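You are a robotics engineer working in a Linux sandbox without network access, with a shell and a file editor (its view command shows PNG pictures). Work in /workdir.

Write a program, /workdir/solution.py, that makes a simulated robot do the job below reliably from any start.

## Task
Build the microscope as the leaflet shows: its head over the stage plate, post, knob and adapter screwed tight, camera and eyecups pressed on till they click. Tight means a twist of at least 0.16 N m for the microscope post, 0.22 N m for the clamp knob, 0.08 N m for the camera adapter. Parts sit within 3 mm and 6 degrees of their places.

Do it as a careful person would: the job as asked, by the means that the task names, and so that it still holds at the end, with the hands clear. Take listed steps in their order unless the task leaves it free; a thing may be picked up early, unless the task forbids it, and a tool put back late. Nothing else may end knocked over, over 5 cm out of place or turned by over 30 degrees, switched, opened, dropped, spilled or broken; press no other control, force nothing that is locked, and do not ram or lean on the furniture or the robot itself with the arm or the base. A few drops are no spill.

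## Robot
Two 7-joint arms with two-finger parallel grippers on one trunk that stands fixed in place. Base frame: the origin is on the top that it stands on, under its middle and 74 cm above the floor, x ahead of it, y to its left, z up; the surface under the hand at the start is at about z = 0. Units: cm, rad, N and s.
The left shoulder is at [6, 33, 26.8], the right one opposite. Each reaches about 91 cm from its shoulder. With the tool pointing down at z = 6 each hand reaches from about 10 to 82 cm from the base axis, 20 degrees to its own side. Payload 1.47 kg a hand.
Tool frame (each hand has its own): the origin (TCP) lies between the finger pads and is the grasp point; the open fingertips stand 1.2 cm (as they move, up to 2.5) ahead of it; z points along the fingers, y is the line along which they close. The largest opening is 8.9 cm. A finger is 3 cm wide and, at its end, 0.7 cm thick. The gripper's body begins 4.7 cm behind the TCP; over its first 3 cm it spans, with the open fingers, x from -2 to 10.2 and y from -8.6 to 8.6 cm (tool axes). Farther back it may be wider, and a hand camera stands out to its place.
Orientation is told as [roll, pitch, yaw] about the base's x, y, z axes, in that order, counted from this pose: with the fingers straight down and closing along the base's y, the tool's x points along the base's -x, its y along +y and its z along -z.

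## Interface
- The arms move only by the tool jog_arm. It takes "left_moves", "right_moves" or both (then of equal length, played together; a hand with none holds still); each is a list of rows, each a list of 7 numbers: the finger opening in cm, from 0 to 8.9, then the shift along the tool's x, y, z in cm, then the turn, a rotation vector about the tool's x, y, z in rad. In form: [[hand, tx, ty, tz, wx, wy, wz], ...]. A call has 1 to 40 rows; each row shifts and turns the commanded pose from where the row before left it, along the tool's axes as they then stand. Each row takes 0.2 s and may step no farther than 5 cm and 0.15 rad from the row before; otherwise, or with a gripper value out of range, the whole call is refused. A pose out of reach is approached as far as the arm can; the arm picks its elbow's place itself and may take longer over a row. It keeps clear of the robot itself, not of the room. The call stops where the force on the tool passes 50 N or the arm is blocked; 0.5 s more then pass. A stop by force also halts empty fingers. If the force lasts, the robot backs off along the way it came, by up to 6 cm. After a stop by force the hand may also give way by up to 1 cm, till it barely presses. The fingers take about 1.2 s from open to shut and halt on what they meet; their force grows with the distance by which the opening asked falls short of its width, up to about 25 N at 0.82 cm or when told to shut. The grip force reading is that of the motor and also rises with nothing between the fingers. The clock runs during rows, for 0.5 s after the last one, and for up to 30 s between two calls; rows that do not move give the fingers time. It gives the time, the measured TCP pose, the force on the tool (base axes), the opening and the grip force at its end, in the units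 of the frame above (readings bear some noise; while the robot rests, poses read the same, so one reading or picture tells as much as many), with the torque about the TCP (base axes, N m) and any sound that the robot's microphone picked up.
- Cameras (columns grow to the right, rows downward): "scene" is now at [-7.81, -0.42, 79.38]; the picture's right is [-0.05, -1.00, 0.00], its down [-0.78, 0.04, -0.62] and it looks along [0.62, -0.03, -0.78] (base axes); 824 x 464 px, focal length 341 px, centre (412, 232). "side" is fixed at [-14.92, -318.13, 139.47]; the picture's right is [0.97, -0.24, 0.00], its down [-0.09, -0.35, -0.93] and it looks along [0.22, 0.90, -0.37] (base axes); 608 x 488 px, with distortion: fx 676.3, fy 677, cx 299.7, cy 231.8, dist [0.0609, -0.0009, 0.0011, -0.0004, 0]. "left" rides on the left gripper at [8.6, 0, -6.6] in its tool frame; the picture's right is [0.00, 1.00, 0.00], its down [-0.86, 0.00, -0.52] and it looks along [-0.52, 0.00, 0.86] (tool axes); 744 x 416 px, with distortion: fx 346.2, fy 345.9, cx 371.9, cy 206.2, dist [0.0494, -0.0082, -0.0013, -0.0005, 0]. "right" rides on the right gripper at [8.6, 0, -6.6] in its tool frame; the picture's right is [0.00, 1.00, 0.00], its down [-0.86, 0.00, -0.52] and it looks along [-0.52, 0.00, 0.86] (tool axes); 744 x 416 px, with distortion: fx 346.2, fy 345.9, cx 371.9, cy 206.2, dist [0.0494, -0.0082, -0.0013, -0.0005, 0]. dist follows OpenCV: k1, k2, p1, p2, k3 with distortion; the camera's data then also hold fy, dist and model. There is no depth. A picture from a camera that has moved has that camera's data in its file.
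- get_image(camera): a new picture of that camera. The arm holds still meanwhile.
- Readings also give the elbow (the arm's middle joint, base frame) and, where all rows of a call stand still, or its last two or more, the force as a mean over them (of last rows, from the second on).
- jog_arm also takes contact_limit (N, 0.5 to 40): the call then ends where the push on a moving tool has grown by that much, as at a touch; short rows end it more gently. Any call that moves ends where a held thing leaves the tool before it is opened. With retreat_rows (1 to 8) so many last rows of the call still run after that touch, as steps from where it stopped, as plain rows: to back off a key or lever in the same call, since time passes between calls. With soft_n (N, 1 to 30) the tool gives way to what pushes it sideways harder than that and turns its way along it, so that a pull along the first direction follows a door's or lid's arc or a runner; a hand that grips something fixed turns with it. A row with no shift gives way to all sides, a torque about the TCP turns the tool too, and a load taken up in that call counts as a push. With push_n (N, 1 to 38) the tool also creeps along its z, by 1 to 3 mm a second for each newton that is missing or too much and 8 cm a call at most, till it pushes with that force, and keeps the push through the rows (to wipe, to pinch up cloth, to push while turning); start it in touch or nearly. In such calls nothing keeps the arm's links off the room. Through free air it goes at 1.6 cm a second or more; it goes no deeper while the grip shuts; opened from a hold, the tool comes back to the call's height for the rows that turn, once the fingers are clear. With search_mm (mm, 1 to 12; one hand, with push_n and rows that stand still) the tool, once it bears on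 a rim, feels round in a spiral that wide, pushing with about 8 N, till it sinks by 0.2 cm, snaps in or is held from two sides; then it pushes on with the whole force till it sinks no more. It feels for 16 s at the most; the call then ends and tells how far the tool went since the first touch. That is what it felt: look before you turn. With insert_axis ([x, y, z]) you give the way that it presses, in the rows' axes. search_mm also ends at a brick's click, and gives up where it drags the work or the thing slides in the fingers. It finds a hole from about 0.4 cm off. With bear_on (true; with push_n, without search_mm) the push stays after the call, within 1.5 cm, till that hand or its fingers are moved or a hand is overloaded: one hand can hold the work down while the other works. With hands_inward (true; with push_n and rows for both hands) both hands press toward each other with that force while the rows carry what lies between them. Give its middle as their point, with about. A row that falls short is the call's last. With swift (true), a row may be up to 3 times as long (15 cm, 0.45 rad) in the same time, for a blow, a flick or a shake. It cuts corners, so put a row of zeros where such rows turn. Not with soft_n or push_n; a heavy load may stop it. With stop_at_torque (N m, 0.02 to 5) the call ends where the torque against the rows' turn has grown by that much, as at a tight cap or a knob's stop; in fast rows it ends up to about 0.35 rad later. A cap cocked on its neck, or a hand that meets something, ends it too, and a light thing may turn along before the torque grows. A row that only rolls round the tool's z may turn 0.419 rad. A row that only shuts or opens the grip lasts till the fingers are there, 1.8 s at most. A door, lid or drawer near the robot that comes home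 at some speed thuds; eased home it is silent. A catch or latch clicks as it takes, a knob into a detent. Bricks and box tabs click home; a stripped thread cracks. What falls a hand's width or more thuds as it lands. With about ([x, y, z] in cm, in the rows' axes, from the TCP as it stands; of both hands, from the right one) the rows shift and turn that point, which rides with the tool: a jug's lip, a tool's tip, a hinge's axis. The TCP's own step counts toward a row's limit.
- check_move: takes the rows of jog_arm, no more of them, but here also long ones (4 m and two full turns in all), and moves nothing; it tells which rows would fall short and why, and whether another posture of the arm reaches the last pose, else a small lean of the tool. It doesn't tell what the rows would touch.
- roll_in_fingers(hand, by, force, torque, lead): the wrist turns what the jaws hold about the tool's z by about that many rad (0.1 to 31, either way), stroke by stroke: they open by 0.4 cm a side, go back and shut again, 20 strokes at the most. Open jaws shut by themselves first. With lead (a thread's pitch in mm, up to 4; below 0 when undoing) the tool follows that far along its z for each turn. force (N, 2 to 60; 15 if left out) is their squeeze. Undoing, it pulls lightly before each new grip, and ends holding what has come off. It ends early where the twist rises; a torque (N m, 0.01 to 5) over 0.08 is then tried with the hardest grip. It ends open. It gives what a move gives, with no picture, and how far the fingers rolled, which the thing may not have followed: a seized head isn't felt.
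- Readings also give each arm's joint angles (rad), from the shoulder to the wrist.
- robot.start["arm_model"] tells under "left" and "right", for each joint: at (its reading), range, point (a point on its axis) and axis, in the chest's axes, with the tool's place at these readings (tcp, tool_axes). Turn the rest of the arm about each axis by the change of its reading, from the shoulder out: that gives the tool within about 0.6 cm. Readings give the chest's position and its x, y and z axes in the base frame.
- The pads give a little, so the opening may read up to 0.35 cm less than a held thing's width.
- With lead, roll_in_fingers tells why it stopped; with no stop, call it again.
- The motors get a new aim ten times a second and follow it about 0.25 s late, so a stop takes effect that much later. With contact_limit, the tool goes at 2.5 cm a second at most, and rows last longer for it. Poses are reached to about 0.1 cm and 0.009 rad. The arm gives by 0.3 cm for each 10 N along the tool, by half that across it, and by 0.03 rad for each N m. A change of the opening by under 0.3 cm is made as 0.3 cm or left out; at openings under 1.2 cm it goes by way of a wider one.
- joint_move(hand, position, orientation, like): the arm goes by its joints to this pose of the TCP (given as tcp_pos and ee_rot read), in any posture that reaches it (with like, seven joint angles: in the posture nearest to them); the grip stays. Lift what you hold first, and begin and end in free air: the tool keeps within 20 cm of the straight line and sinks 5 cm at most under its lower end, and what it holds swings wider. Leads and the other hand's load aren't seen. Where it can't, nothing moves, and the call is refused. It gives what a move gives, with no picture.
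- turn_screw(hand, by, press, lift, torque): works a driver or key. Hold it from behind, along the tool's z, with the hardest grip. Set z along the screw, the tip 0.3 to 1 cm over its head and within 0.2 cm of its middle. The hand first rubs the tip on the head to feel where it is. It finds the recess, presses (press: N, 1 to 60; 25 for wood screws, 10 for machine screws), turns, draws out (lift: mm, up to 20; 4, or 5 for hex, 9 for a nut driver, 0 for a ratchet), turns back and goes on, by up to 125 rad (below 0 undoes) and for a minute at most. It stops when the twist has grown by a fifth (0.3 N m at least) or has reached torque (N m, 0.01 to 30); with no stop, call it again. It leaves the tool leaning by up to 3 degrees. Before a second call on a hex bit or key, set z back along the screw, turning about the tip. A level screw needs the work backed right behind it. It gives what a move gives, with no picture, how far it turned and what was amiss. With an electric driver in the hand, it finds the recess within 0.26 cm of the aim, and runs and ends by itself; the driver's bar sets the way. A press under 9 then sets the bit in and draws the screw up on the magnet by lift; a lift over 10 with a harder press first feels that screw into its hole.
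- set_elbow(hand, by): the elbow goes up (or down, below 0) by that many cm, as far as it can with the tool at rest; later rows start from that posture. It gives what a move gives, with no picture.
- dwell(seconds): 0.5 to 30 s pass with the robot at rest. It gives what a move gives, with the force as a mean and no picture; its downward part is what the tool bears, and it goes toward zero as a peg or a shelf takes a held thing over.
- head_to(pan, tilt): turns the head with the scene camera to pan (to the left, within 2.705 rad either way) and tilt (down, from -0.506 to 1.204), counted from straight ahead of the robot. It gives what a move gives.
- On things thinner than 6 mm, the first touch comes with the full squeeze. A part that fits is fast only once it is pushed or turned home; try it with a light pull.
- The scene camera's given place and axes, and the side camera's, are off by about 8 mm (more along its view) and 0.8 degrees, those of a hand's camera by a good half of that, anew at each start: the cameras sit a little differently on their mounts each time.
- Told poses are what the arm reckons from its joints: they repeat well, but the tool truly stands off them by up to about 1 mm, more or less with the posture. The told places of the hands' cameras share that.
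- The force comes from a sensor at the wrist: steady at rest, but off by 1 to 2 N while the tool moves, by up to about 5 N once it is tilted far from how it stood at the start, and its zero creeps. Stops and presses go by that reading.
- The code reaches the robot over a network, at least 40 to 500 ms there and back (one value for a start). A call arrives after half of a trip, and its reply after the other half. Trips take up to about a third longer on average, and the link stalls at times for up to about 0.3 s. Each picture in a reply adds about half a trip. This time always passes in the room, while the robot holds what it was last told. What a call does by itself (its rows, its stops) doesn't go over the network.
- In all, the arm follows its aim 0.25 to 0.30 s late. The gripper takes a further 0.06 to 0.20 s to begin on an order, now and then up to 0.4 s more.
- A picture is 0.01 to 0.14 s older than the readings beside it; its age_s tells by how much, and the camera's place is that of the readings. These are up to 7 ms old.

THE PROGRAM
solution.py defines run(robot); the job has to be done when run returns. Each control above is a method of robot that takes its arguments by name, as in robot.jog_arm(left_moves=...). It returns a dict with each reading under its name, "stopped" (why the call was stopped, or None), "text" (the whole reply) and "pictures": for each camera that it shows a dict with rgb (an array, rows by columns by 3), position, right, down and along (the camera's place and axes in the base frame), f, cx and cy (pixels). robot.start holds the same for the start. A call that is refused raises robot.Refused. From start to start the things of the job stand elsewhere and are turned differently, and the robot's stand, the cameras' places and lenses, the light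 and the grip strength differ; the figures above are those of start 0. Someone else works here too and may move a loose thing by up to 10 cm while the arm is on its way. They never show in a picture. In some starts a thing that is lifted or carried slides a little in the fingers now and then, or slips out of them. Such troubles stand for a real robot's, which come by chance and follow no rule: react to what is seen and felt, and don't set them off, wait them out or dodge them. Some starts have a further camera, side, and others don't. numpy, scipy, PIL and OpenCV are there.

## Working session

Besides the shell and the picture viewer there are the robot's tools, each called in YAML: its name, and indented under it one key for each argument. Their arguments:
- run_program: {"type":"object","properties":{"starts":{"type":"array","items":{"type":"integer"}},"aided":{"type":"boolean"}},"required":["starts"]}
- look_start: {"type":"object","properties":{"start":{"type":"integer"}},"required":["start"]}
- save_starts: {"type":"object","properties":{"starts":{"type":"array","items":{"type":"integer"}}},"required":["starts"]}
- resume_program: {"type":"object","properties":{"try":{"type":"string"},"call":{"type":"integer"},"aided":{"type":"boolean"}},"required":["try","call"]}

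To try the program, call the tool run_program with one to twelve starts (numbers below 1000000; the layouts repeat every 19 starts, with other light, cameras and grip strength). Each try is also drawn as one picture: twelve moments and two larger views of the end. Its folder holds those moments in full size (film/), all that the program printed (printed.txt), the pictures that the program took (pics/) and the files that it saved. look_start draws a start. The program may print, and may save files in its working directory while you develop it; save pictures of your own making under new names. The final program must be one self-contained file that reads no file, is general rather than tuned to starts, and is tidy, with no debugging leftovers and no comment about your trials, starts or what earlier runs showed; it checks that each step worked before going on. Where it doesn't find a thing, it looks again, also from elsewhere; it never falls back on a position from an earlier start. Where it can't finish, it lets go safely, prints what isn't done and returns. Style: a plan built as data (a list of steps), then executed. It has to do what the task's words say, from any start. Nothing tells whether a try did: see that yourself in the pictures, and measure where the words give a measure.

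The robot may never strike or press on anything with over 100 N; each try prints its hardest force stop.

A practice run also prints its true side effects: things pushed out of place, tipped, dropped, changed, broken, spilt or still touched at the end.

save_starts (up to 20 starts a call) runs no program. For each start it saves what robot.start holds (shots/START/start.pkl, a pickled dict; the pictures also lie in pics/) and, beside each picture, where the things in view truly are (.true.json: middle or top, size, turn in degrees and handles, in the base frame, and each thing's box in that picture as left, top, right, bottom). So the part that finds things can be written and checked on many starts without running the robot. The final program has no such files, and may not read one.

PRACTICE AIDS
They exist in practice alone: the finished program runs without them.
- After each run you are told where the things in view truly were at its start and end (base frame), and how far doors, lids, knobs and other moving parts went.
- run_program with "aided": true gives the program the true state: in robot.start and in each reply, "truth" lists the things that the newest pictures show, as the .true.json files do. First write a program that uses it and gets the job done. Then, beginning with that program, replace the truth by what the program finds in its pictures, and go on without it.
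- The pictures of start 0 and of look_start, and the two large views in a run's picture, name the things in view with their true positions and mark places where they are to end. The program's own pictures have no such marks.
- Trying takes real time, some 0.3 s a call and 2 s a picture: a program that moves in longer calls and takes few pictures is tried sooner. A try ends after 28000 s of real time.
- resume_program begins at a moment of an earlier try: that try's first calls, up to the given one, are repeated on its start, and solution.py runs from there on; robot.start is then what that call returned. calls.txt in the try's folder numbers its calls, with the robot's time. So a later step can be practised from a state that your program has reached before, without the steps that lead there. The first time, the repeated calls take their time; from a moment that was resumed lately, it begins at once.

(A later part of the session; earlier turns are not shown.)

```bash
cd /workdir && cat src/e_bench.py src/g_grips.py src/h_plan.py
```

```text
# ---------------------------------------------------------------- the bench and ways across it

WALL_FROM_MAT = 58.0
TRAVEL_ROOM = 2.0


class Bench:
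    """What is known to stand on the bench and around it, and where the hands can go."""

    def __init__(self, hands):
        self.hands, self.things, self.room, self.unseen = hands, [], [], []

    def set_room(self, mat):
        """The bench top, the head camera's mast, and the wall with its switch box to the left of the mat."""
        self.room = [block('white', (-30, 120), (-120, 120), (-20, 0)), block('black', (-25, 1), (-5, 5), (0, 90)),
                     block('white', (-110, 100), (WALL_FROM_MAT, 90), (0, 120), T=mat),
                     block('white', (-27, 25), (WALL_FROM_MAT - 5, 90), (36, 70), T=mat)]

    def all(self, kind):
        return [thing for thing in self.things if thing.kind == kind]

    def one(self, kind):
        return self.all(kind)[0]

    def other(self, hand):
        return self.hands[self.hands[0] is hand]

    def solids(self, but=()):
        loads = [hand.load for hand in self.hands]
        return [s for thing in self.things if thing not in but and thing not in loads for s in thing.solids()]

    def ground(self, xy):
        """The height of what a small thing would rest on at xy: the bench, the mat or the base."""
        points, height = np.concatenate([xy, np.zeros_like(xy[..., :1])], -1), 0.0
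        for kind, half, top in (('mat', MAT_HALF, MAT_TOP), ('base', (11, 8.5), MAT_TOP + BASE_TOP)):
            for thing in self.all(kind):
                height = np.where((np.abs(apply(inverse(thing.T), points)[..., :2]) < half).all(-1), top, height)
        return height

    def gripper_room(self, tools, opening, but=(), extra=()):
        balls = gripper_balls(opening)
        solids = [*self.solids(but), *extra, *self.room, *self.unseen]
        return clearance(solids, carried(balls, tools), balls[:, 3])

    def load_room(self, kind, poses, but=()):
        balls = model_balls(kind)
        return clearance([*self.solids(but), *self.room, *self.unseen], carried(balls, poses), balls[:, 3])

    def arm_room(self, hand, joints):
        """How clear the links are of the room, of their own pedestal and of things, beyond a margin."""
        arm = hand.arm
        moving, bulk = arm.links > 0, arm.bulk(joints)
        room = clearance([*self.solids(), *self.room, *self.unseen], bulk[:, moving], arm.balls[moving, 3], 6.0)
        pedestal = rod('white', arm.points[1] * (1, 1, 0), arm.points[1] + 4 * Z, 9.0)
        balls = gripper_balls(WIDE_OPEN)
        own = clearance([pedestal], carried(balls, arm.tools(joints)), balls[:, 3], 6.0)
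        return np.minimum(room, own) - ARM_ROOM

    def mutual_room(self, hand, joints):
        """How clear this arm is of the other one, beyond a margin."""
        other, balls = self.other(hand), gripper_balls(WIDE_OPEN)
        balls = np.vstack([balls[balls[:, 3] >= 1], [(0, y, 0, 2.5) for y in (-4, 0, 4)]])
        mine, theirs = (np.concatenate([h.arm.bulk(q), carried(balls, h.arm.tools(q))], 1)
                        for h, q in ((hand, joints), (other, other.joints)))
        radii = np.r_[hand.arm.balls[:, 3], balls[:, 3]]
        gaps = np.linalg.norm(mine[:, :, None] - theirs[0], axis=-1) - radii[:, None] - radii
        return gaps.min((1, 2)) - 3.0

    def travel_room(self, hand, joints):
        """How clear the arm, the gripper and its load are of everything, in each posture."""
        tools = hand.arm.tools(joints)
        room = np.minimum(self.gripper_room(tools, hand.width), self.mutual_room(hand, joints))
        room = np.minimum(room, self.arm_room(hand, joints) + 1.0)
        if hand.load:
            room = np.minimum(room, self.load_room(hand.load.kind, tools @ inverse(hand.grip)))
        return room

    def route(self, hand, goal, gain):
        """Postures through which the joints can go straight to the posture `goal` and touch nothing.

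        Where an end is tight, the room must grow by `gain` for each cm away from it.
        """
        start, arm = hand.joints, hand.arm
        ends = np.array([start, goal])
        tools = arm.tools(ends)
        lifts = [(0, 0, 8), (0, 0, 16), (-6, 0, 14), (-10, 0, 24), (0, 0, 26)]
        raised, reached = arm.solve(np.array([shifted(T, lift) for T in tools for lift in lifts]),
                                    np.repeat(ends, len(lifts), 0))
        high = [[share * start[0] + (1 - share) * goal[0], -0.1, 0, 1.7, 0, 1.5, roll]
                for share in (0, 0.5, 1) for roll in (start[6], goal[6])]
        nodes = np.vstack([ends, raised[reached], high])
        end_room = np.minimum(self.travel_room(hand, ends) - 0.3, TRAVEL_ROOM)
        cost = np.linalg.norm((nodes[:, None] - nodes) * (1.5, 1.5, 1, 1.2, 0.6, 0.6, 0.3), axis=-1) + 0.3
        passed = set()

        def passable(i, j):
            count = 3 + int(np.abs((nodes[j] - nodes[i]) * (2, 2, 1, 1.5, 1, 1, 0.5)).sum() / 0.06)
            postures = np.linspace(nodes[i], nodes[j], count)
            away = np.linalg.norm(arm.tools(postures)[:, None, :3, 3] - tools[:, :3, 3], axis=-1)
            wanted = np.minimum((end_room + gain * np.maximum(away - 1, 0)).min(1), TRAVEL_ROOM)
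            return (self.travel_room(hand, postures) >= wanted).all()

        while True:
            lengths, previous = shortest_path(np.where(np.isfinite(cost), cost, 0), indices=0, return_predecessors=True)
            if not np.isfinite(lengths[1]):
                return None
            path = [1]
            while path[0]:
                path.insert(0, previous[path[0]])
            for i, j in zip(path, path[1:]):
                if (i, j) not in passed and not passable(i, j):
                    cost[i, j] = cost[j, i] = np.inf
                    break
                passed.add((i, j))
            else:
                return nodes[path]

    def travel(self, hand, goal):
        """Takes a hand to the posture `goal`; False, with no move, where there is no way."""
        routes = (self.route(hand, goal, gain) for gain in (0.25, 0.03))
        route = next((route for route in routes if route is not None), None)
        if route is None:
            return False
        for a, b in zip(route, route[1:]):
            hops = math.ceil(np.abs((b - a) * (1, 1, 1, 1, 0.8, 0.8, 0.3)).max() / 0.9)
            for posture in np.linspace(a, b, hops + 1)[1:]:
                stopped = hand.swing_to(posture)
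                if stopped:
                    raise Trouble(stopped)
        return True

    def postures(self, hand, tools, seeds=None):
        """Joint angles for each tool pose and how awkward they are; inf where the arm can't take the pose."""
        q, reached = hand.arm.solve(tools, seeds)
        room = self.arm_room(hand, q)
        cost = (ramp(room, 3, 0) + 2 * ramp(q[:, 3], 1.1, 0.55) + 3 * ramp(np.abs(q[:, 5]), 0.6, 0.15)
                + 2 * ramp(np.abs(q[:, [4, 6]]), 2.3, 3.0).sum(1) + 0.3 * np.abs(q[:, 4]) + 0.1 * np.abs(q[:, 6]))
        return q, np.where(reached & (room > 0), cost, np.inf)

    def go_to_any(self, hand, tools, costs=0.0):
        """Takes a hand to the handiest of several tool poses; returns its index, or None if none can be reached."""
        tools = np.asarray(tools)
        joints, cost = self.postures(hand, tools)
        cost = cost + costs + 0.25 * np.abs(joints - hand.joints).sum(1)
        cost[self.travel_room(hand, joints) < TRAVEL_ROOM] = np.inf
        for index in np.argsort(cost)[:6]:
            if np.isfinite(cost[index]) and self.travel(hand, joints[index]):
                return index
        return None

    def park(self, hand):
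        """Takes a hand up and out to its own side, unless it is there."""
        place = np.array([33.0, min(42.0, self.one('mat').T[1, 3] + 38) if hand.outward > 0 else -50.0, 42.0])
        if np.linalg.norm(hand.T[:3, 3] - place) > 3:
            tools = [pose(place, spin(Z * yaw) @ TOOL_DOWN) for yaw in np.arange(8) * PI / 4]
            if self.go_to_any(hand, tools) is None:
                raise Trouble(f'the {hand.side} hand finds no way aside')


def vantage(target, distance, heading, dip):
    """The tool pose from which the hand's camera looks at a target along a heading, dipped below the level."""
    along = spin(Z * heading) @ spin(Y * dip) @ X
    right = spin(Z * heading) @ Y
    return pose(target - distance * along, np.c_[right, np.cross(along, right), along]) @ inverse(CAMERA_MOUNT)

# ---------------------------------------------------------------- grips

SPREAD = 1.4
APPROACH = 7.0
LIFT = 5.0


@dataclass(frozen=True, eq=False)
class Grip:
    """The tool's pose in a part's frame, the part's width there, and how little the grip is liked."""
    T: np.ndarray
    width: float
    cost: float

    @property
    def axial(self):
        return self.T[2, 2] < -0.999


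def pinch(width, lean, corner, x, z, cost=0.0, closing=0.0):
    """The two grips, camera ahead and behind, whose fingers lean from the part's axis by `lean`.

    The point of the fingertips' edge that is `corner` off its middle (above 0: the upper side) lies at x and z.
    The fingers close along the part's y, turned by `closing` about its axis.
    """
    T = turned(Z * closing) @ pose((x, 0, z), spin(Y * lean) @ TOOL_DOWN) @ pose((-corner, 0, -fingertip(width)))
    return [Grip(T @ turned(Z * flip), width, cost) for flip in (0, PI)]


def upright_pinches(width, tip, low, leans, liked=0.0):
    """Grips on a round part from straight above, tips at height `tip`, and leaning, their low corner at `low`."""
    return [pinch(width, 0, 0, 0, tip, liked)[0],
            *(grip for lean in leans for grip in pinch(width, lean, -1.5, max(0.25, 1.4 - 1.7 * lean), low, 0.3 + lean))]


GRIPS = {
    'stage plate': [pinch(5.8, 0, 0, 0, 0.38)[0], *pinch(5.8, 0.2, -1.5, 1.2, 0.12, 2.0)],
    'lamp': [grip for closing in (-PI / 2, PI / 2)
             for lean, corner, z in ((0.5, 1.5, 2.5), (0.65, 1.5, 2.8), (0.8, 1.5, 3.1), (0.95, 1.5, 3.3),
                                     (PI / 2, 1.5, 3.3), (1.9, -1.5, 0.6), (2.2, -1.5, 0.9))
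             for grip in pinch(1.17, lean, corner, -0.42, z, 1.5 * abs(min(lean, 1.4) - 0.8), closing)],
    'post': [pinch(2.49, 0, 0, 0, 13.6)[0],
             *(grip for lean in (0.75, 0.9, 1.05, 1.2) for deep, cost in ((1.4, 0), (1.05, 1.0))
               for grip in pinch(2.49, lean, 1.5, -deep, 10.5, cost + abs(lean - 0.9)))],
    'sleeve': [pinch(3.34, 0, 0, 0, 8.0, 1.0)[0],
               *(grip for lean in (0.65, 0.8, 1.0, 1.2)
                 for grip in pinch(3.34, lean, 0, -1.3 * math.sin(lean), 8.6 - 1.3 * math.cos(lean), lean))],
    'focus arm': [grip for lean in (0, -0.3, 0.3, -0.6, 0.6)
                  for grip in pinch(7.26, lean, 0, 3.25 - 1.5 * math.sin(lean), 3.3 - 1.5 * math.cos(lean), 2 * abs(lean))],
    'knob': upright_pinches(3.56, 0.4, 0.15, (0.25, 0.5, 0.8)),
    'head': [grip for lean in (0, -0.25, -0.5) for grip in pinch(5.8, lean, 0, -0.6, 5.4, 2 * abs(lean))],
    'adapter': upright_pinches(3.4, 0.6, 0.3, (0.25, 0.5, 0.8)),
    'camera': upright_pinches(3.94, 0.7, 0.4, (0.25, 0.5, 0.8)),
    'eyepiece': upright_pinches(3.08, 2.1, 2.0, (0.5, 0.65, 0.8, 0.95, 1.1), 1.0),
    'eyecup': upright_pinches(3.44, 0.2, 0.15, (0.5, 0.65, 0.8, 0.95, 1.1), 1.0),
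}


def alike(kind, T):
    """The poses in which a part looks the same as at T."""
    return np.array([T @ turned(Z * yaw) for yaw in (np.arange(24) * PI / 12 if kind in ROUND else [0.0])])


def backed(tools, distance):
    return tools @ pose((0, 0, -distance))


@dataclass
class Access:
    """For each of several tool poses: its cost, and the postures short of it with open and with shut fingers."""
    cost: np.ndarray
    open_joints: np.ndarray
    shut_joints: np.ndarray


def access(bench, hands, tools, width, lead, but):
    """How each hand gets at tool poses: with open fingers along the tool, and with a part along the vector `lead`."""
    def least_room(poses, opening):
        return bench.gripper_room(np.concatenate(poses), opening, but).reshape(len(poses), -1).min(0)

    opening, shares = min(width + SPREAD, WIDE_OPEN), np.linspace(0, 1, 3 + int(np.linalg.norm(lead) / 2.5))
    index = np.flatnonzero(least_room([tools], width) > -0.06)
    results = [Access(np.full(len(tools), np.inf), *np.zeros((2, len(tools), 7))) for _ in hands]
    if len(index):
        opened = least_room([backed(tools[index], d) for d in (0, 1, 2.2, 3.6, 5.2, APPROACH)], opening)
        shut = least_room([shifted(tools[index], share * lead) for share in shares], width)
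        ends = np.minimum(least_room([backed(tools[index], APPROACH)], opening),
                          least_room([shifted(tools[index], lead)], width))
        free = (opened > 0.05) & (shut > -0.06) & (ends > 0.7)
        index, tight = index[free], (1.5 * ramp(opened, 0.8, 0.05) + 2 * ramp(shut, 0.1, -0.06) + ramp(ends, 2, 0.7))[free]
    for hand, result in zip(hands, results) if len(index) else ():
        joints, cost = bench.postures(hand, tools[index])
        result.open_joints[index], open_cost = bench.postures(hand, backed(tools[index], APPROACH), joints)
        result.shut_joints[index], shut_cost = bench.postures(hand, shifted(tools[index], lead), joints)
        result.cost[index] = tight + np.max([cost, open_cost, shut_cost], 0)
    return results


def grip_costs(bench, thing, poses, lead, grips):
    """The cost of holding a part at each of the poses, as an array over grips, hands and poses."""
    variants = np.concatenate([alike(thing.kind, T) for T in poses])
    costs = [[result.cost for result in access(bench, bench.hands, variants @ grip.T, grip.width, lead, [thing])]
             for grip in grips]
    costs = np.reshape(costs, (len(grips), 2, len(poses), -1)).min(-1)
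    return costs + np.array([grip.cost / 2 for grip in grips])[:, None, None]


def free_spots(bench, thing):
    """Level places with room around them where a part can be put down for a new grip, the best first."""
    mat = bench.one('mat').T
    spots = apply(mat, [(x, y, 0) for x in np.arange(-12, 13, 2.0) for y in np.arange(-44, 45, 2.0)])[:, :2]
    reach = np.linalg.norm(np.ptp(hull_points(thing.kind), axis=0)) / 2
    around = spots[:, None] + (reach + 0.3) * np.array([(1, 1), (1, -1), (-1, 1), (-1, -1)])
    spots = np.c_[spots, bench.ground(spots)][np.ptp(bench.ground(around), axis=1) == 0]
    solids = bench.solids([thing, bench.one('mat'), bench.one('base')]) + bench.one('base').solids()[1:]
    room = clearance(solids, (spots + 1.5 * Z)[:, None], np.array([reach]), 7.0)
    worth = np.where(room > 1.5, room - 0.1 * np.abs(spots[:, 1]) - 0.1 * np.abs(spots[:, 0] - 48), -np.inf)
    while np.isfinite(worth).any():
        best = spots[worth.argmax()]
        worth[np.linalg.norm(spots - best, axis=1) < 7] = -np.inf
        yield best

# ---------------------------------------------------------------- the plan


@dataclass(frozen=True, eq=False)
class Step:
    """A part goes to the pose `seat` in the frame of its host, the last `depth` cm of the way along its own axis."""
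    name: str
    kind: str
    host: str
    seat: np.ndarray
    depth: float
    join: str
    torque: float = 0.0


SIDES = (('left', 1), ('right', -1))
PLAN = [
    Step('stage plate', 'stage plate', 'base', pose((STAGE_X, 0, BASE_TOP)), 0.3, 'rest'),
    *(Step(f'{side} lamp', 'lamp', 'base', pose((STAGE_X, s * SOCKET_Y, BASE_TOP), spin(-s * Z * PI / 2)), 1.4, 'push')
      for side, s in SIDES),
    Step('post', 'post', 'base', pose((STUD_X, 0, BASE_TOP)), 1.15, 'screw', 0.16),
    Step('sleeve', 'sleeve', 'post', pose(), 18.05, 'rest'),
    Step('focus arm', 'focus arm', 'post', pose((0, 0, 11.0)), 7.05, 'rest'),
    Step('clamp knob', 'knob', 'post', pose((0, 0, 17.0)), 1.05, 'screw', 0.22),
    Step('head', 'head', 'focus arm', pose((8.42, 0, -2.2)), 4.0, 'rest'),
    Step('camera adapter', 'adapter', 'head', pose((0, 0, 8.8)), 0.8, 'screw', 0.08),
    Step('camera', 'camera', 'camera adapter', pose((0, 0, 2.9)), 0.88, 'click'),
    *(Step(f'{side} eyepiece', 'eyepiece', 'head', BRIDGE @ pose((0, s * TUBE_Y, TUBE_END - 1.8)), 1.8, 'rest')
      for side, s in SIDES),
    *(Step(f'{side} eyecup', 'eyecup', f'{side} eyepiece', pose((0, 0, 4.37)), 0.63, 'click') for side, s in SIDES),
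]
```

```bash
cd /workdir && cat src/f_survey.py src/i_job.py
```

```text
# ---------------------------------------------------------------- finding things

MAT_COLOUR = np.array([0.425, 0.68, 0.535])


def white_of(views):
    """How a camera reads white, judged by the green mat, since white itself may be overexposed."""
    rgb = np.vstack([view.raw[::2, ::2].reshape(-1, 3) for view in views]).astype(float)
    green = (rgb[:, 1] > 1.25 * rgb[:, 0]) & (rgb[:, 1] > 1.08 * rgb[:, 2]) & (rgb[:, 1] > 30)
    return np.percentile(rgb[green], 80, axis=0) / MAT_COLOUR if green.sum() > 200 else np.percentile(rgb, 90, axis=0)


def seek_base(views, low, high, cell):
    """The rough pose of the white base on its green mat, with a score."""
    pattern = [block('green', (-14, 14), (-16, 16), (0, MAT_TOP)), *(s.moved(pose(Z * MAT_TOP)) for s in MODELS['base'])]
    score, T = Chart(views, low, high, cell).seek(pattern, np.arange(-0.3, 0.31, 0.05), 1)[0]
    return score, shifted(T, Z * MAT_TOP)


def calibrate(hand, views, base):
    """Finds how the hand's camera really sits, and the base's pose, from views of the base."""
    hand.white = white_of(views)
    for view in views:
        view.set_white(hand.white)
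    base = seek_base(views, base[:2, 3] - 20, base[:2, 3] + 20, 0.3)[1]
    prior = np.array([0.4, 0.4, 0.4, 0.01, 0.01, 0.01, 1, 1, 0.05, 1e-3, 1e-3, 0.03])
    values, strength = np.zeros(12), 0.0
    for reach in (14, 9, 5, 3, 2):
        outlines = outlines_of(views, MODELS['base'], nudged(base, values[6:]))
        for outline in outlines:
            outline.search(nudged(base, values[6:]), reach)

        def slips(trial):
            return [o.slip(nudged(base, trial[6:]), nudged(o.view.told, trial[:6])) for o in outlines]

        values, _ = settle(outlines, slips, max(0.7, reach / 2), prior / 2, values)
        strength = support(outlines, slips(values))
        hand.mount = nudged(np.eye(4), values[:6])
        for view in views:
            view.set_mount(hand.mount)
    return nudged(base, values[6:]), strength


def resting(kind, axes):
    """The pose at the origin in which a model that is turned by `axes` stands on z = 0."""
    points = hull_points(kind) @ np.transpose(axes)
    return pose(-np.r_[(points.min(0) + points.max(0))[:2] / 2, points[:, 2].min()], axes)


def usual_rests(kind):
    """How a part lies when it is laid out."""
    if kind == 'lamp':
        return [resting(kind, spin(X * s * PI / 2 - s * X * 0.04)) for s in (-1, 1)]
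    if kind == 'post':
        return [shifted(resting(kind, spin(Y * PI / 2)), Z * 0.45)]
    return [resting(kind, np.eye(3))]


def staging_rests(kind):
    """How a part may be put down for a new grip."""
    return usual_rests(kind) if kind == 'lamp' else [resting(kind, np.eye(3))]


def freedom_on_ground(kind, T, shift, lift, tilt, turn):
    """The motions of a part at rest that a fit may use, as columns in the part's own axes."""
    back, middle = T[:3, :3].T, Thing(kind, np.eye(4)).middle()
    columns = [np.r_[back @ v, 0, 0, 0] for v in (X * shift, Y * shift, Z * lift)]
    for v in (X * tilt, Y * tilt, Z * turn):
        about = back @ v * ((1, 1, 0) if kind in ROUND else 1)
        columns.append(np.r_[np.cross(middle, about), about])
    return np.transpose(columns)


def fit_on_ground(bench, views, kind, T, others, reaches=(6, 3, 2), shift=0.6):
    """Fits a part that rests near pose T; it may lean where the ground under it isn't level."""
    heights = bench.ground(apply(T, hull_points(kind))[:, :2] + np.array([(0.6, 0.6), (-0.6, -0.6)])[:, None])
    lift, tilt = (0.5, 0.3) if np.ptp(heights) else (0.15, 0.04)
    return fit(views, MODELS[kind], T, freedom_on_ground(kind, T, shift, lift, tilt, 0.2), others, reaches)


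def overlap(a, b):
    """How deep two things reach into each other, their hollows counted as filled."""
    return max(-clearance([s.filled() for s in two.solids()], carried(model_balls(one.kind), one.T[None]),
                          model_balls(one.kind)[:, 3])[0] for one, two in ((a, b), (b, a)))


def hidden_share(view, thing, others=()):
    """How much of a thing lies outside a view or behind the fingers or other solids."""
    points = apply(thing.T, hull_points(thing.kind)[::5])
    depth = first_hit([*view.screens, *others], view.eye, unit(points - view.eye))[0]
    return np.mean(~view.inside(view.project(points), 10) | (depth < np.linalg.norm(points - view.eye, axis=1) - 0.5))


def best_views(views, thing, others, count=3):
    """The views that show a thing nearest and most fully."""
    return sorted(views, key=lambda view: np.linalg.norm(thing.middle() - view.eye)
                  * (1 + 4 * hidden_share(view, thing, others)))[:count]


def candidates(bench, chart, kind, rests, known, count=4):
    """Fitted poses at which a part may lie, as (worth, thing), without those that known things take up."""
    found = []
    for rest in rests:
        solids = [s.moved(rest) for s in MODELS[kind]]
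        upright = kind in ROUND and abs(rest[2, 2]) > 0.9
        for score, T in chart.seek(solids, [0.0] if upright else np.arange(36) * PI / 18, 3 * count):
            if all(overlap(Thing(kind, T @ rest), other) < 0.8 for other in known):
                found.append((score, T @ rest))
    others, fitted = [s for thing in known for s in thing.solids()], []
    for score, T in sorted(found, key=lambda f: -f[0])[:count]:
        views = best_views(chart.views, Thing(kind, T), others)
        T, strength = fit_on_ground(bench, views, kind, T, others)
        fitted.append((strength * max(score, 0) ** 0.5, Thing(kind, T), score, strength))
    return sorted(fitted, key=lambda f: -f[0])


def find_leaflet(views, mat):
    """The easel's pose behind the mat, or None."""
    chart = Chart(views, (5, -55), (mat[0, 3] - 5, 50), 0.6)
    behind = chart.grid[..., 0] < mat[0, 3] - 23.5
    fits = [fit(views, MODELS['leaflet'], T, freedom_on_ground('leaflet', T, 3, 0.01, 0.001, 0.1), (), (20, 10, 5, 2))
            for _, T in chart.seek(MODELS['leaflet'], np.arange(-0.5, 0.51, 0.035), 4, 3, behind)]
    T, strength = max(fits, key=lambda f: f[1])
    return T if strength > 0.18 else None

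# ---------------------------------------------------------------- doing the job

SEEKING_ORDER = ('head', 'focus arm', 'sleeve', 'post', 'camera', 'knob', 'stage plate', 'eyepiece', 'eyepiece',
                 'adapter', 'lamp', 'lamp', 'eyecup', 'eyecup')
SEEN = 0.2


class Job:
    """Finds the parts, carries them and joins them."""

    def __init__(self, robot):
        readings = dict(robot.start)
        self.robot = robot
        self.hands = [Hand(robot, side, readings) for side in ('left', 'right')]
        self.bench = Bench(self.hands)
        self.built = {}

    # ---- looking

    def take_turn(self, hand):
        self.bench.park(self.bench.other(hand))

    def look_along(self, hand, target, distance, heading, dip):
        """A view from about the given direction, or None."""
        changes = [(turn, -rise) for turn in (0, 0.3, -0.3, 0.6, -0.6) for rise in (0, 0.1, 0.2)]
        tools = [vantage(target, distance, heading + turn, dip + sink) for turn, sink in changes]
        index = self.bench.go_to_any(hand, tools, np.abs(changes) @ (6, 10))
        return None if index is None else hand.look()

    def look_at(self, hand, thing, earlier=(), distance=20.0):
        """A view of a thing from a free side, unlike the sides that the `earlier` eyes saw it from."""
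        middle, others = thing.middle(), self.bench.solids([thing])
        points = apply(thing.T, hull_points(thing.kind)[::9])
        distance += 0.5 * np.linalg.norm(np.ptp(points, axis=0))
        tools = [vantage(middle, distance + farther, heading, dip) for farther in (0, 7)
                 for heading in np.arange(12) * PI / 6 for dip in (0.75, 1.0, 1.25)]
        costs = []
        for tool in tools:
            eye = (tool @ CAMERA_MOUNT)[:3, 3]
            hidden = first_hit(others, eye, unit(points - eye))[0] < np.linalg.norm(points - eye, axis=1) - 0.5
            alike_view = sum(ramp(angle_between(eye - middle, other - middle), 0.9, 0.2) for other in earlier)
            costs.append(8 * hidden.mean() + 4 * alike_view + 0.2 * np.linalg.norm(eye - middle))
        if self.bench.go_to_any(hand, tools, np.array(costs)) is None:
            raise Trouble(f'the {hand.side} hand finds no view of the {thing.kind}')
        return hand.look()

    def survey(self):
        """Finds the base, calibrates both hand cameras on it, and finds the leaflet and the parts."""
        bench = self.bench
        scene = View(self.robot.start['pictures']['scene'])
        scene.set_white(white_of([scene]))
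        base = pose(seek_base([scene], (25, -45), (80, 45), 0.5)[1][:3, 3])
        mat = shifted(base, -Z * MAT_TOP)
        bench.set_room(mat)
        bench.things = [Thing('mat', mat), Thing('base', base, True)]
        bench.unseen = [block('white', (-27, 24), (-42, 48), (0, 13), T=mat),
                        *(s.moved(pose((mat[0, 3] - 25, y, 0))) for y in (-4, 4) for s in MODELS['leaflet'])]
        views = []
        for hand in sorted(self.hands, key=lambda hand: abs(hand.T[1, 3] - mat[1, 3])):
            self.take_turn(hand)
            side = hand.outward
            own = [self.look_along(hand, apply(mat, 2 * Z), 28, heading, 1.3) for heading in (-side * PI / 2, PI, side * PI / 2)]
            own = [view for view in own if view]
            base, strength = calibrate(hand, own, base)
            if strength < 0.4:
                raise Trouble('the base is not to be seen')
            for x, y, distance, heading, dip in ((0, 24, 38, side * PI / 2, 1.3), (-12, 24, 36, PI, 1.2),
                                                 (0, 26, 38, -side * PI / 2, 1.3), (10, 22, 34, 0, 1.15)):
                own.append(self.look_along(hand, apply(mat, (x, side * y + 2, 0)), distance, heading, dip))
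            views += [view for view in own if view]
        base = pose((*base[:2, 3], MAT_TOP), spin(Z * yaw_of(base)))
        mat = shifted(base, -Z * MAT_TOP)
        self.built['base'] = Thing('base', base, True)
        bench.things = [Thing('mat', mat)]
        chart = Chart(views, mat[:2, 3] + (-30, -42), mat[:2, 3] + (25, 50), 0.25, bench.ground)
        known = [self.built['base'], Thing('fixtures', mat), Thing('leaflet', find_leaflet(views, mat))]
        for kind in SEEKING_ORDER:
            known.append(candidates(bench, chart, kind, usual_rests(kind), known)[0][1])
        bench.things, bench.unseen = bench.things + known, []

    def refit(self, thing, views):
        """Corrects a loose part's pose by close views; returns how well it is seen."""
        others = self.bench.solids([thing])
        T, strength = fit_on_ground(self.bench, views, thing.kind, thing.T, others, (8, 4, 2), 0.4)
        note('refit', thing.kind, (T - thing.T)[:3, 3], 'tilt', T[:3, 2], strength)
        if strength >= SEEN:
            thing.T = T
        return strength

    def refit_microscope(self, views, others=()):
        """Corrects the pose of all that is built so far, as one body."""
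        base = self.built['base'].T
        solids = [s.moved(inverse(base)) for thing in self.built.values() for s in thing.solids()]
        loose = self.bench.solids([*self.built.values(), self.bench.one('mat')])
        T, strength = fit(views, solids, base, np.array([0.25, 0.25, 0.1, 0.002, 0.002, 0.01]), [*loose, *others], (5, 3, 2))
        note('microscope', (T - base)[:3, 3], yaw_of(T) - yaw_of(base), strength)
        if strength >= SEEN:
            for thing in self.built.values():
                thing.T = T @ inverse(base) @ thing.T
        return strength

    def refit_load(self, hand, view):
        """Corrects how the held part sits between the fingers; returns how well it is seen."""
        thing, grip = hand.load, hand.grip
        at, axes = grip[:3, 3], grip[:3, :3].T
        shifts = [np.r_[axis * size, 0, 0, 0] for axis, size in zip(axes, (0.2, 0.1, 0.15))]
        turns = [np.r_[np.cross(at, axis), axis] * size for axis, size in zip(axes, (0.01, 0.04, 0.01))]
        T, strength = fit([view], MODELS[thing.kind], view.tool @ inverse(grip), np.transpose(shifts + turns), (), (12, 6, 3, 2))
        change = inverse(view.tool) @ T @ grip
        note('load', thing.kind, change[:3, 3], spin_vector(change[:3, :3]), strength)
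        if strength >= SEEN:
            hand.grip = inverse(T) @ view.tool
        return strength

    # ---- carrying

    def choose_way(self, things, goal, lead, final):
        """Which of the things to take, with which hand and grip, and where to put it down on the way, if anywhere.

        `final` tells which grips may bring it to the goal.
        """
        bench, grips = self.bench, GRIPS[things[0].kind]
        taking = [grip_costs(bench, thing, [thing.T], LIFT * Z, grips)[..., 0] for thing in things]
        leaving = grip_costs(bench, things[0], [goal], lead, grips)[..., 0]
        leaving[[not final(grip) for grip in grips]] = np.inf
        ways = [(costs + leaving, thing, None) for costs, thing in zip(taking, things)]
        if min(way[0].min() for way in ways) > 5:
            first = int(np.argmin([costs.min() for costs in taking]))
            thing, costs = things[first], taking[first]
            used = np.flatnonzero(np.isfinite(np.minimum(costs, leaving)).any(1))
            for spot, _ in zip(free_spots(bench, thing), range(4)):
                poses = [pose(spot) @ turned(Z * yaw) @ rest for rest in staging_rests(thing.kind)
                         for yaw in ([0.0] if thing.kind in ROUND and rest[2, 2] > 0.9 else np.arange(12) * PI / 6)]
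                there = np.full((*costs.shape, len(poses)), np.inf)
                there[used] = grip_costs(bench, thing, poses, LIFT * Z, [grips[i] for i in used])
                total = costs[..., None] + there + (there + leaving[..., None]).min((0, 1))
                best = total.min((0, 1)).argmin()
                ways.append((total[..., best], thing, poses[best]))
                if np.isfinite(total).any():
                    break
        costs, thing, stop = min(ways, key=lambda way: way[0].min())
        if not np.isfinite(costs.min()):
            raise Trouble(f'there is no way to carry the {thing.kind}')
        grip, hand = np.unravel_index(costs.argmin(), costs.shape)
        note('way', thing.kind, self.hands[hand].side, grip, costs.min(), None if stop is None else stop[:3, 3])
        return thing, self.hands[hand], grips[grip], stop

    def come_near(self, hand, thing, T, grip, width, lead):
        """Takes a hand to where its straight way to a part's pose T begins; returns the variant of T it chose."""
        poses = alike(thing.kind, T)
        [result] = access(self.bench, [hand], poses @ grip, width, lead, [thing])
        joints = result.shut_joints if hand.load else result.open_joints
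        cost = result.cost + 0.1 * np.abs(joints - hand.joints).sum(1)
        for index in np.argsort(cost)[:4]:
            if np.isfinite(cost[index]) and self.bench.travel(hand, joints[index]):
                return poses[index]
        raise Trouble(f'the {hand.side} hand finds no way with the {thing.kind}')

    def pick(self, hand, thing, grip, views):
        """Grips a part that the views show."""
        hand.set_opening(min(grip.width + SPREAD, WIDE_OPEN))
        thing.T = self.come_near(hand, thing, thing.T, grip.T, grip.width, LIFT * Z)
        if self.refit(thing, [*views, hand.look()]) < SEEN:
            raise Trouble(f'the {thing.kind} is not where it was')
        tool = thing.T @ grip.T
        stopped = hand.jog(hand.rows([backed(tool, APPROACH - 1.5)]) + hand.rows([tool], 0.5, backed(tool, APPROACH - 1.5)), contact_limit=6)
        note('descent', stopped, hand.T[:3, 3] - tool[:3, 3])
        hand.set_opening(0)
        note('width', hand.width, hand.reading('wrist_force'))
        if abs(hand.width - grip.width) > 0.5:
            raise Trouble(f'the fingers missed the {thing.kind}')
        hand.load, hand.grip = thing, grip.T

    def lift(self, hand):
        hand.move(shifted(hand.T, LIFT * Z), stride=1.0)

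    def release(self, hand):
        thing, width = hand.load, hand.width
        thing.T = hand.T @ inverse(hand.grip)
        hand.load = None
        hand.set_opening(min(width + SPREAD, WIDE_OPEN))
        hand.move(backed(hand.T, APPROACH), stride=1.2)

    def put_down(self, hand, T):
        thing = hand.load
        T = self.come_near(hand, thing, T, hand.grip, hand.width, LIFT * Z)
        self.refit_load(hand, hand.look())
        hand.move(shifted(T, 0.6 * Z) @ hand.grip, stride=1.0)
        stopped = hand.move(shifted(T, -0.3 * Z) @ hand.grip, stride=0.1, contact_limit=2.5)
        note('put down', stopped, (hand.T @ inverse(hand.grip) - T)[:3, 3], hand.reading('wrist_force'))
        self.release(hand)
        thing.T = T

    def fetch(self, step, goal, lead):
        """Gets the part of a step into a hand, in a grip that can take it to its seat."""
        things = [thing for thing in self.bench.all(step.kind) if not thing.built]
        for _ in range(3):
            thing, hand, grip, stop = self.choose_way(things, goal, lead, lambda grip: grip.axial or step.join != 'screw')
            self.take_turn(hand)
            view = self.look_at(hand, thing, [(backed(thing.T @ grip.T, APPROACH) @ CAMERA_MOUNT)[:3, 3]], 17)
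            self.refit(thing, [view])
            self.pick(hand, thing, grip, [view])
            self.lift(hand)
            if stop is None:
                return hand
            self.put_down(hand, stop)
            things = [thing]
        raise Trouble('no grip')

    # ---- joining

    def seat_of(self, step):
        return self.built[step.host].T @ step.seat

    def install(self, step):
        goal = self.seat_of(step)
        lead = goal[:3, 2] * (step.depth + 1.5)
        hand = self.fetch(step, goal, lead)
        thing = hand.load
        variant = inverse(goal) @ self.come_near(hand, thing, goal, hand.grip, hand.width, lead)
        view = hand.look()
        self.refit_load(hand, view)
        self.refit_microscope([view], [s.moved(view.tool @ inverse(hand.grip)) for s in MODELS[thing.kind]])
        goal = self.seat_of(step) @ variant
        axis = goal[:3, 2]

        def tool(height):
            return shifted(goal, axis * height) @ hand.grip

        def offset():
            return (inverse(goal) @ hand.T @ inverse(hand.grip))[:3, 3]

        checkpoint(self, step.name + ' hover')
        hand.move(tool(step.depth + 0.5), stride=0.5)
        stopped = hand.move(tool(-0.3), stride=0.2 if step.depth < 5 else 0.4, contact_limit=4)
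        note('insert', stopped, offset(), hand.reading('wrist_force'))
        along = (hand.T[:3, :3].T @ -axis).tolist()
        if offset()[2] > 0.25 and step.join != 'screw' or step.join in ('click', 'push'):
            hand.jog(hand.still(3), push_n=25 if step.join == 'click' else 10, search_mm=4, insert_axis=along)
            note('search', hand.readings['text'][-300:], offset(), hand.reading('wrist_force'))
        if step.join == 'screw':
            checkpoint(self, step.name + ' screw')
            for _ in range(3):
                hand.call('roll_in_fingers', hand=hand.side, by=31, force=25, torque=1.4 * step.torque, lead=1.5)
                note('roll', hand.readings['text'][-400:], offset())
                if hand.readings['stopped']:
                    break
        self.release(hand)
        thing.T, thing.built = self.seat_of(step), True
        self.built[step.name] = thing
        views = [self.look_at(hand, thing)]
        views.append(self.look_at(hand, thing, [views[0].eye]))
        self.refit_microscope(views)
        T, strength = fit(views, MODELS[thing.kind], thing.T, freedom_on_ground(thing.kind, thing.T, 0.3, 0.3, 0.05, 0.1),
                          self.bench.solids([thing]))
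        change = inverse(thing.T) @ T
        note('seated', step.name, change[:3, 3], spin_vector(change[:3, :3]), strength)
        thing.T = T


def run(robot):
    job = Job(robot)
    job.survey()
    for step in PLAN:
        checkpoint(job, step.name)
        job.install(step)
```

```bash
cd /workdir && cat dev/rec.py dev/env.py dev/mock.py dev/t8.py build.py tools.py
```

```text
import pickle as _pickle, time as _time, traceback as _tb
_REC=[None]; _CHECK={}; _NOTES=[]
np.set_printoptions(precision=2,suppress=True,linewidth=200)
def _fmt(a):
    if isinstance(a,(float,np.floating)): return '%.2f'%a
    return str(a).replace('\n',' / ')
def note(*a):
    _NOTES.append('[%d] '%(len(_REC[0].log)-1)+' '.join(_fmt(x) for x in a))
def checkpoint(job,name):
    ix={id(t):i for i,t in enumerate(job.bench.things)}
    _CHECK[name]=dict(call=len(_REC[0].log)-1,things=[(t.kind,t.T.copy(),t.built) for t in job.bench.things],built={k:ix[id(t)] for k,t in job.built.items()},
        hands=[dict(mount=h.mount,white=h.white,correction=h.correction,opening=h.opening,grip=h.grip,load=ix.get(id(h.load))) for h in job.hands],readings={k:v for k,v in job.hands[0].readings.items() if k!='pictures'})
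    note('==',name,'t',job.hands[0].readings['t'])
def restore(robot,state,start):
    class R:
        def __getattr__(s,n): return getattr(robot,n)
    r=R(); r.start=start; job=Job(r); job.hands[0].readings.update(state['readings']); b=job.bench
    b.things=[Thing(*t) for t in state['things']]; job.built={k:b.things[i] for k,i in state['built'].items()}; b.set_room(b.one('mat').T)
    for h,d in zip(job.hands,state['hands']):
        h.__dict__.update(d); h.load=None if d['load'] is None else b.things[d['load']]
    return job
class Recorder:
    """dev only: logs every call for offline replay"""
    def __init__(s, robot):
        s._r=robot; s.start=robot.start; s.Refused=robot.Refused; s.log=[('start',{},s._strip(robot.start))]
    def _strip(s,rep):
        rep=dict(rep)
        if rep.get('pictures'): rep['pictures']={c:{k:v for k,v in p.items() if k!='rgb'} for c,p in rep['pictures'].items()}
        return rep
    def __getattr__(s,name):
        f=getattr(s._r,name)
        def call(**k):
            try: rep=f(**k)
            except s._r.Refused as e:
                s.log.append((name,k,str(e))); raise
            s.log.append((name,k,s._strip(rep))); return rep
        return call
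_run=run
def run(robot):
    r=_REC[0]=Recorder(robot)
    try: _run(r)
    except Exception: note(_tb.format_exc()[-900:]); print(_tb.format_exc()[-300:])
    finally:
        _pickle.dump(r.log,open('log.pkl','wb')); _pickle.dump(_CHECK,open('check.pkl','wb')); open('notes.txt','w').write('\n'.join(_NOTES)+'\n'); print('cpu %.0f'%_time.process_time())
import sys,glob,os; os.chdir('/workdir'); sys.path.insert(0,'/workdir'); sys.path.insert(0,'/workdir/dev')
from tools import *
for _f in sorted(glob.glob('src/*.py')): exec(compile(open(_f).read(),_f,'exec'))
np.set_printoptions(precision=2,suppress=True,linewidth=200)
def overlay(v,items,size=400,pad=14,centre=None):
    O=[(Outline(v,S,T),T) for S,T in items]; pts=[o.locate(T)[0] for o,T in O if len(o.points)]
    if not pts: return np.zeros((size,size,3),np.uint8)
    at=np.vstack(pts)
    lo=np.maximum(at.min(0)-pad,0).astype(int); hi=np.minimum(at.max(0)+pad,v.size).astype(int); k=size/max(hi-lo)
    im=cv2.resize((255*(v.raw[lo[1]:hi[1],lo[0]:hi[0]]/255.)**0.6).astype(np.uint8),None,fx=k,fy=k,interpolation=cv2.INTER_CUBIC)
    for p in at: cv2.circle(im,tuple((((p-lo)*k-0.5)*16).astype(int)),12,(255,40,0),-1,cv2.LINE_AA,4)
    return im
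def rundir(run):
    a=str(run).split('_'); return glob.glob(f'/workdir/runs/{int(a[0]):03d}_start'+(a[1] if len(a)>1 else '*'))[0]
def getlog(run):
    d=rundir(run); log=pickle.load(open(d+'/log.pkl','rb'))
    files=sorted(f for f in glob.glob(d+'/pics/*.png') if not os.path.basename(f).startswith('000_')); files.sort(key=lambda f:int(os.path.basename(f).split('_')[0])); k=0
    class Lazy(dict):
        def __missing__(s,key):
            if key=='rgb': return np.array(Image.open(s['file']).convert('RGB'))
            raise KeyError(key)
    for c,p in list(log[0][2]['pictures'].items()): log[0][2]['pictures'][c]=Lazy(p,file=f'{d}/pics/000_{c}.png')
    for name,a,rep in log[1:]:
        if isinstance(rep,dict) and rep.get('pictures'):
            for c,p in list(rep['pictures'].items()):
                rep['pictures'][c]=Lazy(p,file=files[k]); assert files[k].endswith(c+'.png'),(files[k],c); k+=1
    return log
def start_of(run): return int(rundir(run).split('start')[-1])
class Replay:
    class Refused(Exception): pass
    class End(BaseException): pass
    def __init__(s,run,upto=None): s.log=getlog(run); s.start=s.log[0][2]; s.n=0; s.upto=upto or len(s.log)-1
    def __getattr__(s,name):
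        def call(**k):
            s.n+=1
            if s.n>s.upto: raise s.End('end')
            nm,a,rep=s.log[s.n]
            if nm!=name: raise s.End(f'diverged at {s.n}: {name} vs {nm}')
            if isinstance(rep,str): raise s.Refused(rep)
            return rep
        return call
def pics_of(log): return [(i,a['camera'],rep['pictures'][a['camera']],rep) for i,(n,a,rep) in enumerate(log) if n=='get_image']

SURVEYS=['6_0']+[f'7_{s}' for s in range(20,31)]+[f'8_{s}' for s in range(32,38)]
NAMES={'stage plate':'stage plate','spot lamp':'lamp','spacer sleeve':'sleeve','focus arm':'focus arm','microscope head':'head','eyepiece':'eyepiece','microscope post':'post','clamp knob':'knob','eyecup':'eyecup','camera adapter':'adapter','microscope camera':'camera','microscope leaflet':'leaflet','microscope base':'base'}
def survey_data(run):
    log=getlog(run); r=Replay(run); readings=dict(r.start); hands={s:Hand(r,s,readings) for s in('left','right')}; views={'left':[],'right':[]}
    tr=truth(start_of(run)%19); b=[t for t in tr if 'base' in t['name']][0]['centre']
    for i,c,p,rep in pics_of(log)[:14]:
        v=View(p); v.tool=v.told@inverse(CAMERA_MOUNT); v.screens=[s.moved(v.tool) for s in finger_solids(8.9)]; views[c].append(v)
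    for c,h in hands.items():
        base,st=calibrate(h,views[c][:3],pose((b[0]+1,b[1]-1,0.7)))
        for v in views[c][3:]: v.set_mount(h.mount); v.set_white(h.white)
    return list(hands.values()),views,base,tr
# kinematic stand-in for the robot (no physics); pictures are blank
class Mock:
    class Refused(Exception): pass
    def __init__(s,start):
        s.start=start; s.st={k:v for k,v in start.items() if k not in('pictures',)}; s.arms={h:Arm(start,h) for h in('left','right')}; s.n=0; s.trace=[]
    def _set(s,h,q):
        T=s.arms[h].tools(q)[0]; s.st[h+'_joint angles']=list(q); s.st[h+'_tcp_pos']=list(T[:3,3]); s.st[h+'_ee_rot']=list(Rotation.from_matrix(T[:3,:3]@TOOL_DOWN).as_euler('xyz'))
    def _rep(s,dt=1,stopped=None): s.n+=1; s.st['t']+=dt; return dict(s.st,stopped=stopped,text='')
    def joint_move(s,hand,position,orientation,like): s._set(hand,np.array(like)); return s._rep(2)
    def jog_arm(s,left_moves=None,right_moves=None,**k):
        for h,rows in(('left',left_moves),('right',right_moves)):
            if not rows: continue
            q=np.array(s.st[h+'_joint angles']); T=s.arms[h].tools(q)[0]
            for r in rows:
                T=T@pose(r[1:4],spin(r[4:])); qq,ok=s.arms[h].solve(T[None],q); q=qq[0]
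                if not ok[0]: print('   MOCK: out of reach',h,T[:3,3],q)
            s._set(h,q); s.st[h+'_grip_width']=rows[-1][0]
        return s._rep(0.5+0.2*len(left_moves or right_moves))
    def get_image(s,camera):
        p=dict(s.start['pictures'][camera]); T=s.arms[camera].tools(np.array(s.st[camera+'_joint angles']))[0]@CAMERA_MOUNT
        p.update(position=T[:3,3],right=T[:3,0],down=T[:3,1],along=T[:3,2]); return dict(s._rep(0.1),pictures={camera:p})
from env import *
import time
exec(open('dev/mock.py').read())
def world(s):
    r=Mock(load(s)); readings=dict(r.start); hands=[Hand(r,h,readings) for h in('left','right')]; bench=Bench(hands)
    run=[x for x in SURVEYS if start_of(x)%19==s]
    f=f'dev/world{s}.pkl'
    if not os.path.exists(f):
        if not run: return None
        hs,views,base,tr=survey_data(run[0]); V=views['left']+views['right']
        mat=shifted(pose(base[:3,3],spin(Z*yaw_of(base))),-Z*MAT_TOP); bench.things=[Thing('mat',mat)]
        ch=Chart(V,mat[:2,3]+(-30,-42),mat[:2,3]+(25,50),0.25,bench.ground)
        known=[Thing('base',base,True),Thing('leaflet',find_leaflet(V,mat)),Thing('fixtures',mat)]
        for kind in ['head','focus arm','sleeve','post','camera','knob','stage plate','eyepiece','eyepiece','adapter','lamp','lamp','eyecup','eyecup']:
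            known.append(candidates(bench,ch,kind,usual_rests(kind),known)[0][1])
        pickle.dump([(t.kind,t.T) for t in bench.things+known],open(f,'wb'))
    bench.things=[Thing(k,T,k=='base') for k,T in pickle.load(open(f,'rb'))]; bench.set_room(bench.one('mat').T)
    return bench
if __name__=='__main__':
  for s in map(int,sys.argv[1:]) if sys.argv[1:] else range(19):
    bench=world(s)
    if not bench: continue
    t0=time.time(); done={'base':bench.one('base')}; line=''
    for step in PLAN:
        goal=done[step.host].T@step.seat; lead=goal[:3,2]*(step.depth+1.5); grips=GRIPS[step.kind]; best=None
        for th in bench.all(step.kind):
            if th.built: continue
            A=grip_costs(bench,th,[th.T],Z*LIFT,grips)[...,0]; C=grip_costs(bench,th,[goal],lead,grips)[...,0]
            if step.join=='screw' and step.kind!='post': C[[not g.axial for g in grips]]=np.inf
            c=A+C; g,h=np.unravel_index(c.argmin(),c.shape)
            if best is None or c[g,h]<best[0]: best=(c[g,h],th,g,h,A.min(),C.min())
        c,th,g,h,a,cc=best
        line+=f"{step.kind[:4]}:"+(f"{'LR'[h]}{np.degrees(np.arccos(-grips[g].T[2,2])):.0f}/{c:.1f} " if np.isfinite(c) else f"--({a:.1f},{cc:.1f}) ")
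        th.T=goal; th.built=True; done[step.name]=th
    print(s,line,'%.0fs'%(time.time()-t0),flush=True)
import sys,glob
s=''.join(open(f).read()+('\n' if i else '') for i,f in enumerate([]))
parts=[open(f).read().strip('\n') for f in sorted(glob.glob('/workdir/src/*.py'))]
for a in sys.argv[1:]: parts.append(open('/workdir/dev/'+a+'.py').read().strip('\n'))
open('/workdir/solution.py','w').write('\n\n\n'.join(parts)+'\n')
compile(open('/workdir/solution.py').read(),'solution.py','exec')
import json, glob, pickle, numpy as np, cv2
from PIL import Image
def truth(s):
    out=[]
    for f in sorted(glob.glob(f'shots/{s}/pics/*.true.json')):
        for t in json.load(open(f))['things']:
            k=(t['name'],tuple(t['centre']))
            if k not in [(o['name'],tuple(o['centre'])) for o in out]: out.append(t)
    return out
def montage(ims, cols, out, scale=1):
    h=max(i.shape[0] for i in ims); w=max(i.shape[1] for i in ims)
    rows=(len(ims)+cols-1)//cols
    M=np.zeros((rows*h,cols*w,3),np.uint8)
    for k,i in enumerate(ims):
        if i.ndim==2: i=np.dstack([i]*3)
        M[(k//cols)*h:(k//cols)*h+i.shape[0],(k%cols)*w:(k%cols)*w+i.shape[1]]=i
    if scale!=1: M=cv2.resize(M,None,fx=scale,fy=scale,interpolation=cv2.INTER_AREA if scale<1 else cv2.INTER_CUBIC)
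    Image.fromarray(M).save(out)
def load(s): return pickle.load(open(f'shots/{s}/start.pkl','rb'))
```

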